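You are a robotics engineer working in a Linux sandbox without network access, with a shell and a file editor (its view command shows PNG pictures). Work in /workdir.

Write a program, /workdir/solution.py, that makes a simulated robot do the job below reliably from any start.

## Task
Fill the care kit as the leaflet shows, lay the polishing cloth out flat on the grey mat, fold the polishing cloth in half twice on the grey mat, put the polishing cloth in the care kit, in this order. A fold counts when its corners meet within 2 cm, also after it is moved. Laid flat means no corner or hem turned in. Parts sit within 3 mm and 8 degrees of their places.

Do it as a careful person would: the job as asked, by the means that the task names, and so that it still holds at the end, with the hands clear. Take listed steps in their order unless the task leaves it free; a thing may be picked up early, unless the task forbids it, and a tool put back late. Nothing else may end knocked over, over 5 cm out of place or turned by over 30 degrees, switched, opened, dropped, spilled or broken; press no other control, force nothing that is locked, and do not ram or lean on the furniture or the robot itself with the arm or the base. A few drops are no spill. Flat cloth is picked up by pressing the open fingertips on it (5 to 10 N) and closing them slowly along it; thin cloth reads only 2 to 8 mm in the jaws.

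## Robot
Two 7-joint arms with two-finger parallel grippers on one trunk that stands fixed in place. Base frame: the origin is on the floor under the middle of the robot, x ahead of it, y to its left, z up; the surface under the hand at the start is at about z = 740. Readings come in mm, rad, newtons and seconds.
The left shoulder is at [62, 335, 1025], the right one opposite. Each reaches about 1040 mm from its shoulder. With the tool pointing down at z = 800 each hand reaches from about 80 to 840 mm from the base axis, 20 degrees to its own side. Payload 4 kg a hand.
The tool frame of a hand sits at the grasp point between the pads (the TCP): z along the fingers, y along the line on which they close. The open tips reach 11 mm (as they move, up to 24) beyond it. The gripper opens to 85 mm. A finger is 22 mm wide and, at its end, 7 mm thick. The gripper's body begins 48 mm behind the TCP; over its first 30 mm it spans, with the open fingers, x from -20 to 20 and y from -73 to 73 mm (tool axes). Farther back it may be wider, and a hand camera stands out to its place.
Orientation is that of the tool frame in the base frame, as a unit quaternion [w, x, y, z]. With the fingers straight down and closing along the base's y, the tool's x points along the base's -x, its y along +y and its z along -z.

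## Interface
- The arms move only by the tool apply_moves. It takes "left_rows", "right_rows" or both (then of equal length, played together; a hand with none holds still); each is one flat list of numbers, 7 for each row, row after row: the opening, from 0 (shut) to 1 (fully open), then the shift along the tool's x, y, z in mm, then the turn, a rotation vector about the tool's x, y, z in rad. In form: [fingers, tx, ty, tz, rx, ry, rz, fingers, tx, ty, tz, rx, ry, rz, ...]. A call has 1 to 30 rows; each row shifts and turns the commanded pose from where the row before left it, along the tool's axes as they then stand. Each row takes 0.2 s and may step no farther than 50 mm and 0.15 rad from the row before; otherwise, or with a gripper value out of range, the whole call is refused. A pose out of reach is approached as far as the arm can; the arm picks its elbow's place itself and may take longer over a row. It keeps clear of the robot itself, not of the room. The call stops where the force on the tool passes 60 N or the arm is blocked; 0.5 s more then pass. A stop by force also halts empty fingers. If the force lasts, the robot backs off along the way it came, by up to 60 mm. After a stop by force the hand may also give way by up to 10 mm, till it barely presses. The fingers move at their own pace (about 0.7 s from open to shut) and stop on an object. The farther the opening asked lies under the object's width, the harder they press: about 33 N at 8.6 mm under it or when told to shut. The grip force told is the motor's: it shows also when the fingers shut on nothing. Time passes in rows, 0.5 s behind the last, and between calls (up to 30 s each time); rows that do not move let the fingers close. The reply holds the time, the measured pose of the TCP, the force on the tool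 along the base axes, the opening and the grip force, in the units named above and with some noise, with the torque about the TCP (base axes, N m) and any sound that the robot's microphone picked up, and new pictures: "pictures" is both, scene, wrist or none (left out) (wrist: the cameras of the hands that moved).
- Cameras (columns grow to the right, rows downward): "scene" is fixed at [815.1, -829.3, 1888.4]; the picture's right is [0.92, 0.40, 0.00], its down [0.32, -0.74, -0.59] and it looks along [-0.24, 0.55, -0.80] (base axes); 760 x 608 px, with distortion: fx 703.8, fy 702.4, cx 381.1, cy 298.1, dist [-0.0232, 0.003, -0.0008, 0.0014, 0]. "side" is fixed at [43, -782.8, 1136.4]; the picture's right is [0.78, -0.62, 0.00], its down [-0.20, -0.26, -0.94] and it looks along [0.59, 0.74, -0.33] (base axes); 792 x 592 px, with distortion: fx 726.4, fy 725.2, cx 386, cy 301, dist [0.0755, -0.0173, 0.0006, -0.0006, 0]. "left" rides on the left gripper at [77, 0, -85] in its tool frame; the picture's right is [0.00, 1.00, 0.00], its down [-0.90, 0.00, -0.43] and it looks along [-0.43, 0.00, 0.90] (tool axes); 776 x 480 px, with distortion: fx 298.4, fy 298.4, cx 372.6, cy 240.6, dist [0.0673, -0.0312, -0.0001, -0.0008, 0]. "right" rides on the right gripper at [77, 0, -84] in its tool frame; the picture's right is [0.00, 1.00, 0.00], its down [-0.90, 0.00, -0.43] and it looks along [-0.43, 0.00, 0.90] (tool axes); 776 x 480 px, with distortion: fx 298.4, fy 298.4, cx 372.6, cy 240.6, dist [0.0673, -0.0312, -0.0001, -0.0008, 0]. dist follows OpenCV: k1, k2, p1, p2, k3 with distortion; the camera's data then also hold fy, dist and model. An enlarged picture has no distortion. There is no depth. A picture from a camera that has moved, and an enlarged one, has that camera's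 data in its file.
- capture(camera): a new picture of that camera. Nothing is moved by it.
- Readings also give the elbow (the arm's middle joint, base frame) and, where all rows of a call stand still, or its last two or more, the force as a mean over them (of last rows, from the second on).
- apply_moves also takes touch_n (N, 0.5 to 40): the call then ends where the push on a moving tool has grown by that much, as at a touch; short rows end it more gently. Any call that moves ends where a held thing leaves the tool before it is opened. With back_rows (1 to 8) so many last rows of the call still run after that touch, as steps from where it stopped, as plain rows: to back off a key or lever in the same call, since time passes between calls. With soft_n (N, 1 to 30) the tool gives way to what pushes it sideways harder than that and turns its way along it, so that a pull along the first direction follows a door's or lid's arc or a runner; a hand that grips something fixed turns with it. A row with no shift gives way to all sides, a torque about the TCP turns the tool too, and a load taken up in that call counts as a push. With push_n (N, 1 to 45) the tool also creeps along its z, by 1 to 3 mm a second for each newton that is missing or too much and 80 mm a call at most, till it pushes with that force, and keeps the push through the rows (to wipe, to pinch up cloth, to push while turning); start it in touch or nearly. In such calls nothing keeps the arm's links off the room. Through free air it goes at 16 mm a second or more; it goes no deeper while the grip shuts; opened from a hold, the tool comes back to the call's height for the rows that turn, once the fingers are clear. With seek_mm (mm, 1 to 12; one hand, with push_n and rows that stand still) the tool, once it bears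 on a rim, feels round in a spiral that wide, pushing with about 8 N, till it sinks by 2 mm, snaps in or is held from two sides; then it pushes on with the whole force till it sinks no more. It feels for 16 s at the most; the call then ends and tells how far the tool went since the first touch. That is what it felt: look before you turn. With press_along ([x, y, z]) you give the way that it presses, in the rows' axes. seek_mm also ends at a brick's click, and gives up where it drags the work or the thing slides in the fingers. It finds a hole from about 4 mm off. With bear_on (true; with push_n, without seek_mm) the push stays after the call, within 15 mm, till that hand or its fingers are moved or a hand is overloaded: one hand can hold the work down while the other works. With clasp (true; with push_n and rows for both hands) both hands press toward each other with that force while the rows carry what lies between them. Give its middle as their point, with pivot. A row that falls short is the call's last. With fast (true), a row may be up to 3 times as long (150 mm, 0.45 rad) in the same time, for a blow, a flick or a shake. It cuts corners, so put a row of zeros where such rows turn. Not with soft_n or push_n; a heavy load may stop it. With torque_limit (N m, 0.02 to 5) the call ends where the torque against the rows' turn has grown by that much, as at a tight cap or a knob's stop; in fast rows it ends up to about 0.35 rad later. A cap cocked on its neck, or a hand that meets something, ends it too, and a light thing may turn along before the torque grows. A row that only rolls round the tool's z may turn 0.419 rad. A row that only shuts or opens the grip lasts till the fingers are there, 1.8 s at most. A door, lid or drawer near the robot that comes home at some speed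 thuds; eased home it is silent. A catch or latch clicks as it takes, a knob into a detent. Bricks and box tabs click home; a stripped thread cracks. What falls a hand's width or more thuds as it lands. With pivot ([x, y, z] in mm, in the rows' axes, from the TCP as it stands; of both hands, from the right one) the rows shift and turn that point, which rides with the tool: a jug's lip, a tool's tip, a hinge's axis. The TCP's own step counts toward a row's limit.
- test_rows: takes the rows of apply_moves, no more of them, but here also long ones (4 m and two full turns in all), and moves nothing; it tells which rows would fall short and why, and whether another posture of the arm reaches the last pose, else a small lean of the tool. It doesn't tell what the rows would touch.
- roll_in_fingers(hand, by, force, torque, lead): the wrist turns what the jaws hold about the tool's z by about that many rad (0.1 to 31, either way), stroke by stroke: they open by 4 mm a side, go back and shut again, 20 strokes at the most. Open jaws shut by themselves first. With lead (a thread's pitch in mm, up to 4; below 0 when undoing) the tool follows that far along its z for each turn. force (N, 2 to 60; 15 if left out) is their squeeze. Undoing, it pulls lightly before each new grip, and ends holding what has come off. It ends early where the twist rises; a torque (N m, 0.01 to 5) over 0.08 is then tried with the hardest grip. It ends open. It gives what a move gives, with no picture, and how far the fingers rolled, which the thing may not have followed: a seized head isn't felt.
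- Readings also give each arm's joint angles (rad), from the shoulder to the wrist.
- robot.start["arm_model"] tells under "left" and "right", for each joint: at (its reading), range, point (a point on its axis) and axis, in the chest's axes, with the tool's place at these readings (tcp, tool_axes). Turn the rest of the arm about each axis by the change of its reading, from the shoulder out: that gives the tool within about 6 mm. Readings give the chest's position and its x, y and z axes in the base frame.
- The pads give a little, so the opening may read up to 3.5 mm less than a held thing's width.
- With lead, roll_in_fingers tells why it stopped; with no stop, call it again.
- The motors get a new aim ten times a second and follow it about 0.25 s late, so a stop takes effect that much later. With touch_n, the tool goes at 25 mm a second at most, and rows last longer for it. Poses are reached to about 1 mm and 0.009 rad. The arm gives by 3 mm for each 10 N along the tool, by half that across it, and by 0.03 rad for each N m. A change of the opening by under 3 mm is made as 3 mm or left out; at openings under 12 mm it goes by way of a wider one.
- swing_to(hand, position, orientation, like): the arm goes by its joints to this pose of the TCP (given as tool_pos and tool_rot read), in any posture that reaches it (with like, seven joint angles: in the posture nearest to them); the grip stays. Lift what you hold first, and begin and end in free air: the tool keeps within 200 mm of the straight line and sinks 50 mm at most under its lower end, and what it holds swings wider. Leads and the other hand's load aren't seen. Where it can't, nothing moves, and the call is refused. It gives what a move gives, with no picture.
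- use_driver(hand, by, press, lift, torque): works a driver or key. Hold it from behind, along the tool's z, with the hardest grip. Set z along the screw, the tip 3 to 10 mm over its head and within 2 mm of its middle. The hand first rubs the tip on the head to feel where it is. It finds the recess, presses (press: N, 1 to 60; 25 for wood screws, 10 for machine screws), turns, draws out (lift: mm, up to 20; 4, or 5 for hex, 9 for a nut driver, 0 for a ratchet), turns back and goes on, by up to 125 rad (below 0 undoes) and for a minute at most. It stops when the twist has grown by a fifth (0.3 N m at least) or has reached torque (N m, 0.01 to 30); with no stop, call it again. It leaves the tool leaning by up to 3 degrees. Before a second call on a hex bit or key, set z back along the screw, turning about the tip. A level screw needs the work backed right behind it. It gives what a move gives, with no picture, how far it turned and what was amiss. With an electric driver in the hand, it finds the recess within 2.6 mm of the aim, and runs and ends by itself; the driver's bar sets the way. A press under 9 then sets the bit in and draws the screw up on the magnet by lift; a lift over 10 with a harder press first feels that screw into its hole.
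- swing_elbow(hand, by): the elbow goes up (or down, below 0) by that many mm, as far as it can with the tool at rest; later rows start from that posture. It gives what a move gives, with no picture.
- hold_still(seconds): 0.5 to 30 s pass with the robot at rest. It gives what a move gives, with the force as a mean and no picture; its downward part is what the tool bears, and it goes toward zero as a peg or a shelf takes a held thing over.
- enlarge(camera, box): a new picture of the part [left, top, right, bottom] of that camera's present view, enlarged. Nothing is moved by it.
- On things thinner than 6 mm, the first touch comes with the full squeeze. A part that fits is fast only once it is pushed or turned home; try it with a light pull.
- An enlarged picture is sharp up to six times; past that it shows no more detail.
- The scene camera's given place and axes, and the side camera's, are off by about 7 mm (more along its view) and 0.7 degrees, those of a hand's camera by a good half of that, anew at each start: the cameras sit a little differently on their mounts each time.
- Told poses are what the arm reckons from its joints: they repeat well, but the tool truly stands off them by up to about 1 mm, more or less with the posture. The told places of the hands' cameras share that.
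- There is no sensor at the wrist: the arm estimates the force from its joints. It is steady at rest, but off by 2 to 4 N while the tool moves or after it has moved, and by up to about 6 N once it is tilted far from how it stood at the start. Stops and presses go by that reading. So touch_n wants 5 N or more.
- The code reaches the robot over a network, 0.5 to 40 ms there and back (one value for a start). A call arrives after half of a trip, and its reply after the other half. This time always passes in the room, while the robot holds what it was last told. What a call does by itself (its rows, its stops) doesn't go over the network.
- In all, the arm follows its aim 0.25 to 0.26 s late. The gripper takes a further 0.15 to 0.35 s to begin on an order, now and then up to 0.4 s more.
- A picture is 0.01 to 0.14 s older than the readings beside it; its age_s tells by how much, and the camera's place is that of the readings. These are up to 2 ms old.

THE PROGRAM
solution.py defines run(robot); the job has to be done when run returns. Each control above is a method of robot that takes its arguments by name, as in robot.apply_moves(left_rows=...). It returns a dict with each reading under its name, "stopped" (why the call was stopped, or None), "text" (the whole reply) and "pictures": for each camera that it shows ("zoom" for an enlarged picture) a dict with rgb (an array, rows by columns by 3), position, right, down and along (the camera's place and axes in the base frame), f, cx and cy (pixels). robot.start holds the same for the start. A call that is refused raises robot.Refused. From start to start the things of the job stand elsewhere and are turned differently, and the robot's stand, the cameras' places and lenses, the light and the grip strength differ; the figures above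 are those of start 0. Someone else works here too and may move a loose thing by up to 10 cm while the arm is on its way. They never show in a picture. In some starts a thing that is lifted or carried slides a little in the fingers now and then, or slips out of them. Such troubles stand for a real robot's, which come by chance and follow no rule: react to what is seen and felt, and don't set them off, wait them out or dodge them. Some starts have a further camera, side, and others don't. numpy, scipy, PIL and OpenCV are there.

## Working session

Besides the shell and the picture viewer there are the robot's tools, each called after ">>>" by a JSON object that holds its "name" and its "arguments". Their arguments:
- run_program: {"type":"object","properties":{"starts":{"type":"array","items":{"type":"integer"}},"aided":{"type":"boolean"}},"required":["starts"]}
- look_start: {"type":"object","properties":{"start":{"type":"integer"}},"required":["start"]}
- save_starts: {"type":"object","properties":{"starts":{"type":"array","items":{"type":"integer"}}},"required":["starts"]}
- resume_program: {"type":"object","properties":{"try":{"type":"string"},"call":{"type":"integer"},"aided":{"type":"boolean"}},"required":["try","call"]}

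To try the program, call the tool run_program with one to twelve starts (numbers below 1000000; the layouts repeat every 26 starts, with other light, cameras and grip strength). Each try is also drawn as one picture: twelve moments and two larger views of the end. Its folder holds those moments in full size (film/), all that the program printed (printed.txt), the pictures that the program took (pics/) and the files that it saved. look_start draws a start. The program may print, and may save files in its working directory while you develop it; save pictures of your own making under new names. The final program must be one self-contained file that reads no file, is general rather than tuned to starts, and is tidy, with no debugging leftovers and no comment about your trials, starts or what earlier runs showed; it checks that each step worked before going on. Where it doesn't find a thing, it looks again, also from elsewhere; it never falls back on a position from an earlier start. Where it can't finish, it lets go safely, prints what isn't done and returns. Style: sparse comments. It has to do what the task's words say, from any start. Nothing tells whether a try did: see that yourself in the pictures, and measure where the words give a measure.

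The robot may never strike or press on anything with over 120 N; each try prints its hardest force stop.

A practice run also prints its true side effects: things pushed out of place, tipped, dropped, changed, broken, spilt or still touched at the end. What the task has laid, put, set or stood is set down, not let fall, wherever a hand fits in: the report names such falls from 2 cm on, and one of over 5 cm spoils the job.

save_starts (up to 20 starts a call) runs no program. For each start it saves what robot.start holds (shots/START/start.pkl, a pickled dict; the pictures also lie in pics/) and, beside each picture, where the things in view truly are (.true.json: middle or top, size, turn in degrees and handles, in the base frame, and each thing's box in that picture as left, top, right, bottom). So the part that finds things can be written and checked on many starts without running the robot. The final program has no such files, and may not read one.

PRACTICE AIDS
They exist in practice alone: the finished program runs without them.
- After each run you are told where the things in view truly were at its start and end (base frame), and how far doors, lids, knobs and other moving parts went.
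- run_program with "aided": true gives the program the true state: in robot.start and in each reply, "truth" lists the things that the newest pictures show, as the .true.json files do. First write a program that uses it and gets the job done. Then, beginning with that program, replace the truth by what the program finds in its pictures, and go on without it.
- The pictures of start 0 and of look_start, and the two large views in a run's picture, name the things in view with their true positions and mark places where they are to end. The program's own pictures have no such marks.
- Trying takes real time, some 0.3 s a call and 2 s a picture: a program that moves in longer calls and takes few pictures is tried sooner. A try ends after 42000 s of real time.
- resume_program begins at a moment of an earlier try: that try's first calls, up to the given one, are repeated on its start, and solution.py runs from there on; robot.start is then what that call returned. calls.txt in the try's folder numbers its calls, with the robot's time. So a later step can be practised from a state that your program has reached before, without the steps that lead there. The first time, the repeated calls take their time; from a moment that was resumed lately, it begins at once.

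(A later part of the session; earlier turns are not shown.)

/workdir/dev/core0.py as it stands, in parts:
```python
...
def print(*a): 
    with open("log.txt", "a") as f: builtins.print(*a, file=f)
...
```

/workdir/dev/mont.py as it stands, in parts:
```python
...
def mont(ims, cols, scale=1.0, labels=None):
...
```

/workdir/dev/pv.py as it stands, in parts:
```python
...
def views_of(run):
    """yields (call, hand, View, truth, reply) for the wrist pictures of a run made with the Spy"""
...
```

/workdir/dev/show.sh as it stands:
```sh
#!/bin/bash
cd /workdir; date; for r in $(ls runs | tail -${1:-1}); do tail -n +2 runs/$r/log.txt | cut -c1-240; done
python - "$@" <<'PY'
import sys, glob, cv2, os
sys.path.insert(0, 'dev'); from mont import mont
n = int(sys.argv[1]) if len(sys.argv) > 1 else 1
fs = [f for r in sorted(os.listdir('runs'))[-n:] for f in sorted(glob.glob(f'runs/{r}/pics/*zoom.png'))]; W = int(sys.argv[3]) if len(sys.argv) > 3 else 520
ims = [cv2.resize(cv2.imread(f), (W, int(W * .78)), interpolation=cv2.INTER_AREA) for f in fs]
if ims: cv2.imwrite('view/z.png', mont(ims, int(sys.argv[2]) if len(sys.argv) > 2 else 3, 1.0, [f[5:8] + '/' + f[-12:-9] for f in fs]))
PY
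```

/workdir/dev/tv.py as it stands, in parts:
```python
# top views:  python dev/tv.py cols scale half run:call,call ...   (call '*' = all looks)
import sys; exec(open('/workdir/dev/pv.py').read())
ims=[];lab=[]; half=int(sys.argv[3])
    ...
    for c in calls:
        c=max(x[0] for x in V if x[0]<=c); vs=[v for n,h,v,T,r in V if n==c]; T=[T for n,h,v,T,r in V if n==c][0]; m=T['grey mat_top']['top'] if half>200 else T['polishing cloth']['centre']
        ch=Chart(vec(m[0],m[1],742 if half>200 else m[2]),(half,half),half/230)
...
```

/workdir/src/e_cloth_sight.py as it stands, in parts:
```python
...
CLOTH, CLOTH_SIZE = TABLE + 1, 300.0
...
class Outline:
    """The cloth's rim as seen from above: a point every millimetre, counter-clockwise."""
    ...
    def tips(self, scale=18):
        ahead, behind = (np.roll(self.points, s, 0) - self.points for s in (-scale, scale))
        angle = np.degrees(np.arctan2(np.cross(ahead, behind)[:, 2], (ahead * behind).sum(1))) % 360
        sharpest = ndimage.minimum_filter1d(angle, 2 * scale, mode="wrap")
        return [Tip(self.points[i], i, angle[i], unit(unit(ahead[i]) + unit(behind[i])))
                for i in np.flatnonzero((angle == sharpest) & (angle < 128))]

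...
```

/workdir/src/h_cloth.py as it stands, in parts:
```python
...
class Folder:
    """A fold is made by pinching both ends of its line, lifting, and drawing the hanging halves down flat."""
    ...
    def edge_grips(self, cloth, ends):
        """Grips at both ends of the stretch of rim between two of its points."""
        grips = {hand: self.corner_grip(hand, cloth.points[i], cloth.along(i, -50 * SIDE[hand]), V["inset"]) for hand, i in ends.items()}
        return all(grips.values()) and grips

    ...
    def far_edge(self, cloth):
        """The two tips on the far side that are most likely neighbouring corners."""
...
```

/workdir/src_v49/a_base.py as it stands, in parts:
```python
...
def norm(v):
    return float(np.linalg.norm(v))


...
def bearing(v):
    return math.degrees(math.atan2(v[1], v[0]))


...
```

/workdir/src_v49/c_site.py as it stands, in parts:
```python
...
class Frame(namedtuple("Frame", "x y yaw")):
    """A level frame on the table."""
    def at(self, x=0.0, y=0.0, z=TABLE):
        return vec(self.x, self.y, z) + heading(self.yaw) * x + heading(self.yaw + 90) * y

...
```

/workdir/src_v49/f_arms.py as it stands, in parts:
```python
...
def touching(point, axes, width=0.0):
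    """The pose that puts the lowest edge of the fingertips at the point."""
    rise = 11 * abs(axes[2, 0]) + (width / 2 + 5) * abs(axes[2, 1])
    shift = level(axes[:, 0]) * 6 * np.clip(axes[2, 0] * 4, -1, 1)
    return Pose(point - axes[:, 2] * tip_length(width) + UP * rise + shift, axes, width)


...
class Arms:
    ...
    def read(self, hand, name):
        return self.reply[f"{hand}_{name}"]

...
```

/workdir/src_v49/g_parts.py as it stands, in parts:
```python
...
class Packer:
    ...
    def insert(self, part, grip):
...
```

```bash
cd /workdir && dev/show.sh 1 3 600
```

```text
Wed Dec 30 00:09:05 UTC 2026
/workdir/runs/051_start364 0
{'left': array([644.7,  62.3, 741. ]), 'right': array([628. , -56.4, 741. ])} -0.9736577751511353
    held l=1.6/44 r=3.2/14 [[0.6, -2.3, 0.2], [0.9, 1.9, 3.1]] [[627, -71, 750], [627, -67, 752], [673, -66, 742], [678, -58, 741]]
    open l=56.4/0 r=56.0/0 [[0.1, 0.2, 0.9], [-0.3, 0.4, 1.2]] [[620, -74, 749], [637, -72, 751], [672, -68, 742], [678, -59, 741]]
    up l=0.0/34 r=0.0/34 [[0.8, -0.7, -1.1], [0.9, -0.6, 0.1]] [[628, -76, 754], [638, -72, 752], [672, -68, 742], [678, -59, 741]]
    down l=0.0/34 r=0.0/35 [[-1.3, 0.2, 0.1], [-0.8, -0.3, 5.8]] [[635, -78, 753], [643, -73, 752], [672, -68, 742], [678, -59, 741]]
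    half l=44.9/0 r=45.6/0 [[-0.2, -0.1, 0.3], [-2.5, -0.9, 5.2]] [[665, -77, 760], [676, -74, 753], [673, -68, 741], [678, -60, 741]]
    wide l=85.2/0 r=85.2/0 [[1.7, -0.3, -1.0], [-2.9, -1.6, 3.9]] [[684, -77, 743], [683, -74, 741], [674, -69, 741], [679, -59, 741]]
    off l=85.2/0 r=85.2/0 [[-0.4, 0.3, -0.4], [-0.9, -0.8, -0.9]] [[684, -77, 744], [683, -74, 741], [674, -69, 741], [679, -59, 741]]
  [16] see A=0.252 L=[140, 151, 145, 154] tips=[105, 88, 126, 104] T [[684, -77], [683, -74], [674, -69], [679, -59]] open=0.26 top=758 max=19
    end l=85.2/0 r=85.2/0 [[0.6, -0.8, 2.5], [0.4, -0.5, 0.3]] [[684, -77, 744], [683, -74, 741], [674, -69, 741], [679, -59, 741]]
```

View /workdir/view/z.png

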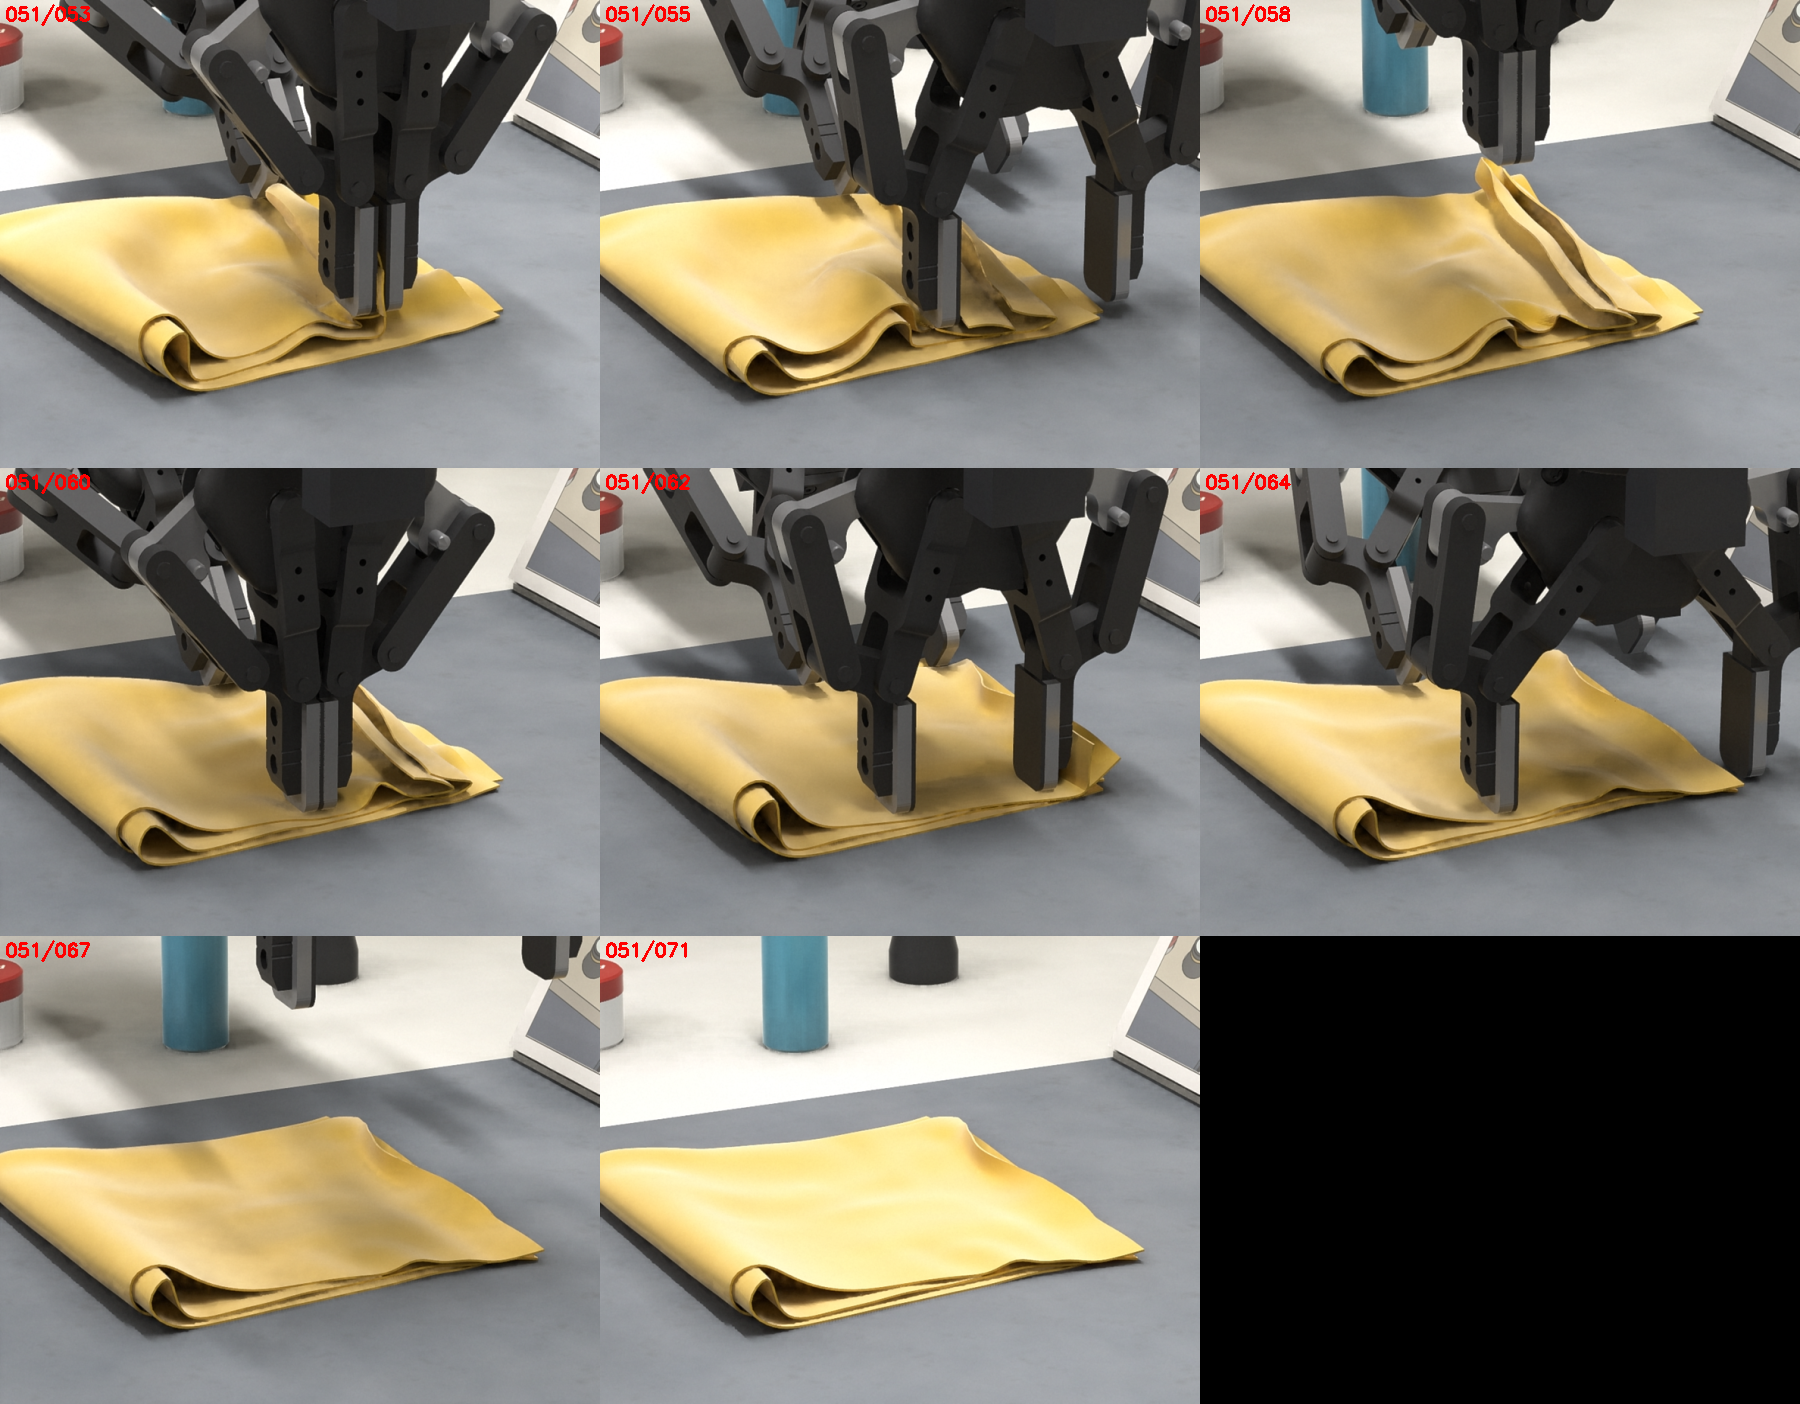

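```bash
cd /workdir && ls runs/050_start379/film runs/050_start379/pics | tail -22 | tr '\n' ' '; tail -14 runs/050_start379/calls.txt; python - <<'E'
import sys,cv2,glob; sys.path.insert(0,'dev'); from mont import mont
fs=sorted(glob.glob('runs/050_start379/film/*'))[-3:]+sorted(glob.glob('runs/050_start379/pics/07*right.png'))
ims=[cv2.resize(cv2.imread(f),(600,440),interpolation=cv2.INTER_AREA) for f in fs]
cv2.imwrite('view/z.png',mont(ims,3,1.0,[f[-16:] for f in fs]))
E
```

```text
049_right.json 049_right.png 055_left.json 055_left.png 055_right.json 055_right.png 058_left.json 058_left.png 058_right.json 058_right.png 059_left.json 059_left.png 059_right.json 059_right.png 070_left.json 070_left.png 070_right.json 070_right.png 072_left.json 072_left.png 072_right.json 072_right.png 38 133.2 s apply_moves
39 141.5 s swing_to
40 144.2 s apply_moves
41 145.8 s apply_moves
42 150.1 s apply_moves
43 151.8 s apply_moves
44 155.2 s apply_moves
45 156.9 s apply_moves
46 159.7 s apply_moves
47 163.3 s apply_moves
48 165.8 s apply_moves
49 166.8 s apply_moves
50 170.9 s apply_moves
51 172.4 s apply_moves
```

View /workdir/view/z.png

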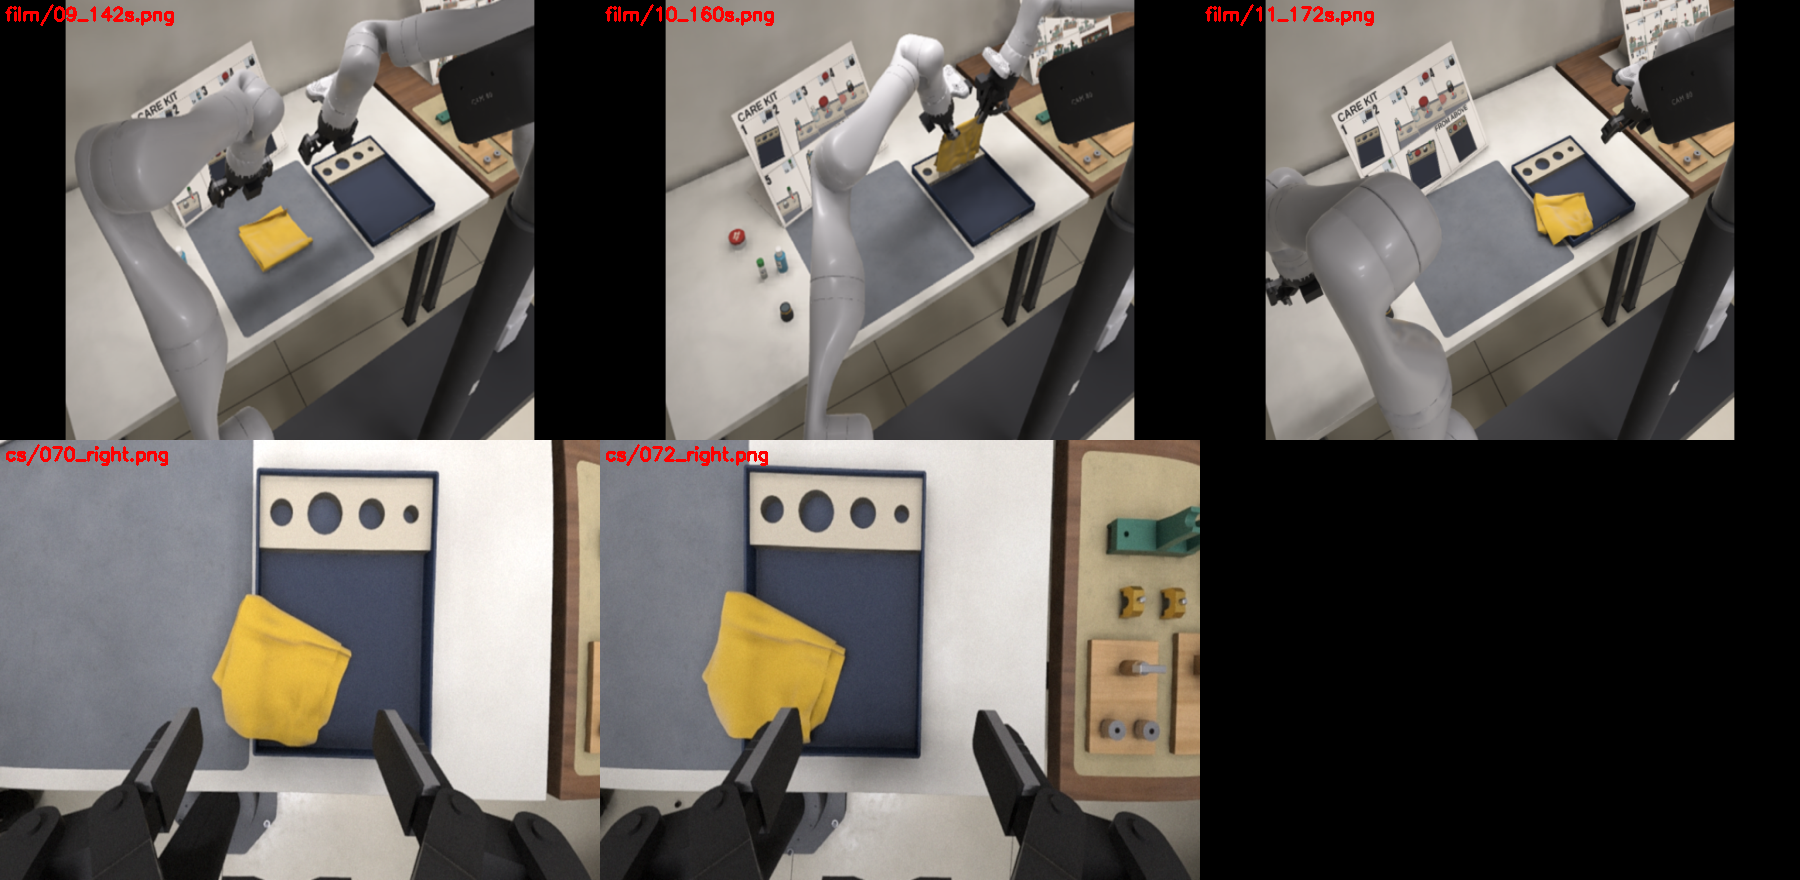

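```bash
cd /workdir && cat dev/pv.py; grep -n "KIT_RIM\|KIT_FLOOR =\|INSERT_HALF =\|SOCKETS =" src/c_site.py | head; cat > dev/t10.py <<'E'
exec(open('/workdir/dev/pv.py').read())
for run in sorted(glob.glob('/workdir/runs/050_*')):
    V_=list(views_of(run)); c=max(x[0] for x in V_ if x[0]<=8); vs=[v for n,h,v,T,r in V_ if n==c]; T=[T for n,h,v,T,r in V_ if n==c][0]; m=T['grey mat_top']['top']
    f=Folder(None,Frame(m[0],m[1],0),None); cloth=Outline(vs,f.mat.at(z=CLOTH+1)); tips=f.far_edge(cloth)
    if not tips: print(run[-3:],'none'); continue
    g=f.edge_grips(cloth,{h:t.index for h,t in tips.items()})
    if not g: print(run[-3:],'no grips'); continue
    P={h:touching(p,a,38) for h,(p,w,a) in g.items()}
    print(run[-3:],m[:2],[ (int(bearing(a[:,0])),int(math.degrees(math.acos(-a[2,2])))) for p,w,a in g.values()],[int(norm((P['left'].place-P['left'].axes[:,2]*d)-(P['right'].place-P['right'].axes[:,2]*d))) for d in (0,150,310)])
E
python dev/t10.py
```

```text
import sys,pickle,glob,json,cv2,os,numpy as np
sys.path.insert(0,'/workdir/dev'); from mont import mont
for f in sorted(glob.glob('/workdir/src/[a-e]_*.py')): exec(open(f).read())
def views_of(run):
    """yields (call, hand, View, truth, reply) for the wrist pictures of a run made with the Spy"""
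    txt=open(run+'/log.txt').read(); m=re.search(r"(\{'left.*?\})",txt)
    M=eval(m[1],{'array':np.array}) if m else {h:np.zeros(6) for h in HANDS}
    pics={}
    for j in glob.glob(run+'/pics/*.json'):
        if j.endswith(('left.json','right.json')):
            d=json.load(open(j)); pics[j]=np.array(d['position'],float)
    used=set()
    for p in sorted(glob.glob(run+'/r*.pkl')):
        r,T=pickle.load(open(p,'rb'))
        for h,pic in r['pictures'].items():
            if h not in HANDS: continue
            c=[j for j in sorted(pics) if j.endswith(h+'.json') and j not in used and np.abs(pics[j]-pic['position']).max()<0.2]
            if not c: continue
            used.add(c[0]); pic=dict(pic,rgb=cv2.imread(c[0][:-4]+'png')[...,::-1])
            w,x,y,z=r[h+'_tool_rot']
            v=View(pic,np.array(M[h],float),(vec(*r[h+'_tool_pos']),Rotation.from_quat([x,y,z,w]).as_matrix(),min(85,r[h+'_grip_width']))); v.file=c[0][:-4]+'png'
            yield int(p[-7:-4]),h,v,T,r
4:INSERT_TOP, INSERT_HALF = TABLE + 20, (38.0, 108.0)
5:KIT_FLOOR, KIT_RIM = TABLE + 5, TABLE + 26
6:SOCKETS = np.array([[0, 81.5, 14.5], [0, 25.7, 22.5], [0, -34.0, 16.5], [0, -83.8, 9.5]])   # x, y, radiusTraceback (most recent call last):
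  File "/workdir/dev/t10.py", line 4, in <module>
    f=Folder(None,Frame(m[0],m[1],0),None); cloth=Outline(vs,f.mat.at(z=CLOTH+1)); tips=f.far_edge(cloth)
      ^^^^^^
NameError: name 'Folder' is not defined. Did you mean: 'filter'?
```

```bash
cd /workdir && sed -i "s/\[a-e\]_/[a-h]_/" dev/pv.py && python dev/t10.py
```

```text
364 [615.0, -60.0] [(28, 20), (-14, 19)] [210, 172, 133]
365 [715.0, -10.0] [(12, 29), (-31, 17)] [207, 161, 120]
366 [665.0, -10.0] [(44, 10), (5, 19)] [207, 185, 168]
367 no grips
368 [615.0, 40.0] [(15, 20), (-26, 9)] [208, 179, 152]
371 [565.0, -60.0] [(23, 10), (-20, 9)] [210, 191, 170]
372 [665.0, 40.0] [(29, 10), (-12, 12)] [211, 191, 170]
375 [665.0, 40.0] [(44, 9), (0, 29)] [212, 185, 176]
378 [565.0, 90.0] [(40, 20), (-10, 19)] [214, 171, 126]
379 [565.0, -10.0] [(31, 9), (-14, 9)] [211, 191, 170]
383 [665.0, 90.0] [(19, 20), (-13, 42)] [207, 174, 166]
386 [665.0, -10.0] [(22, 10), (-22, 9)] [210, 191, 170]
```

```bash
cd /workdir && python dev/tv.py 5 0.8 260 050_365:18,26,34,45,64,78 050_368:19,35,52,64 050_375:16,24,32,46,60,72 050_367:14,22,33,50,65 050_378:19,35,48,66
```

```text
(no output)
```

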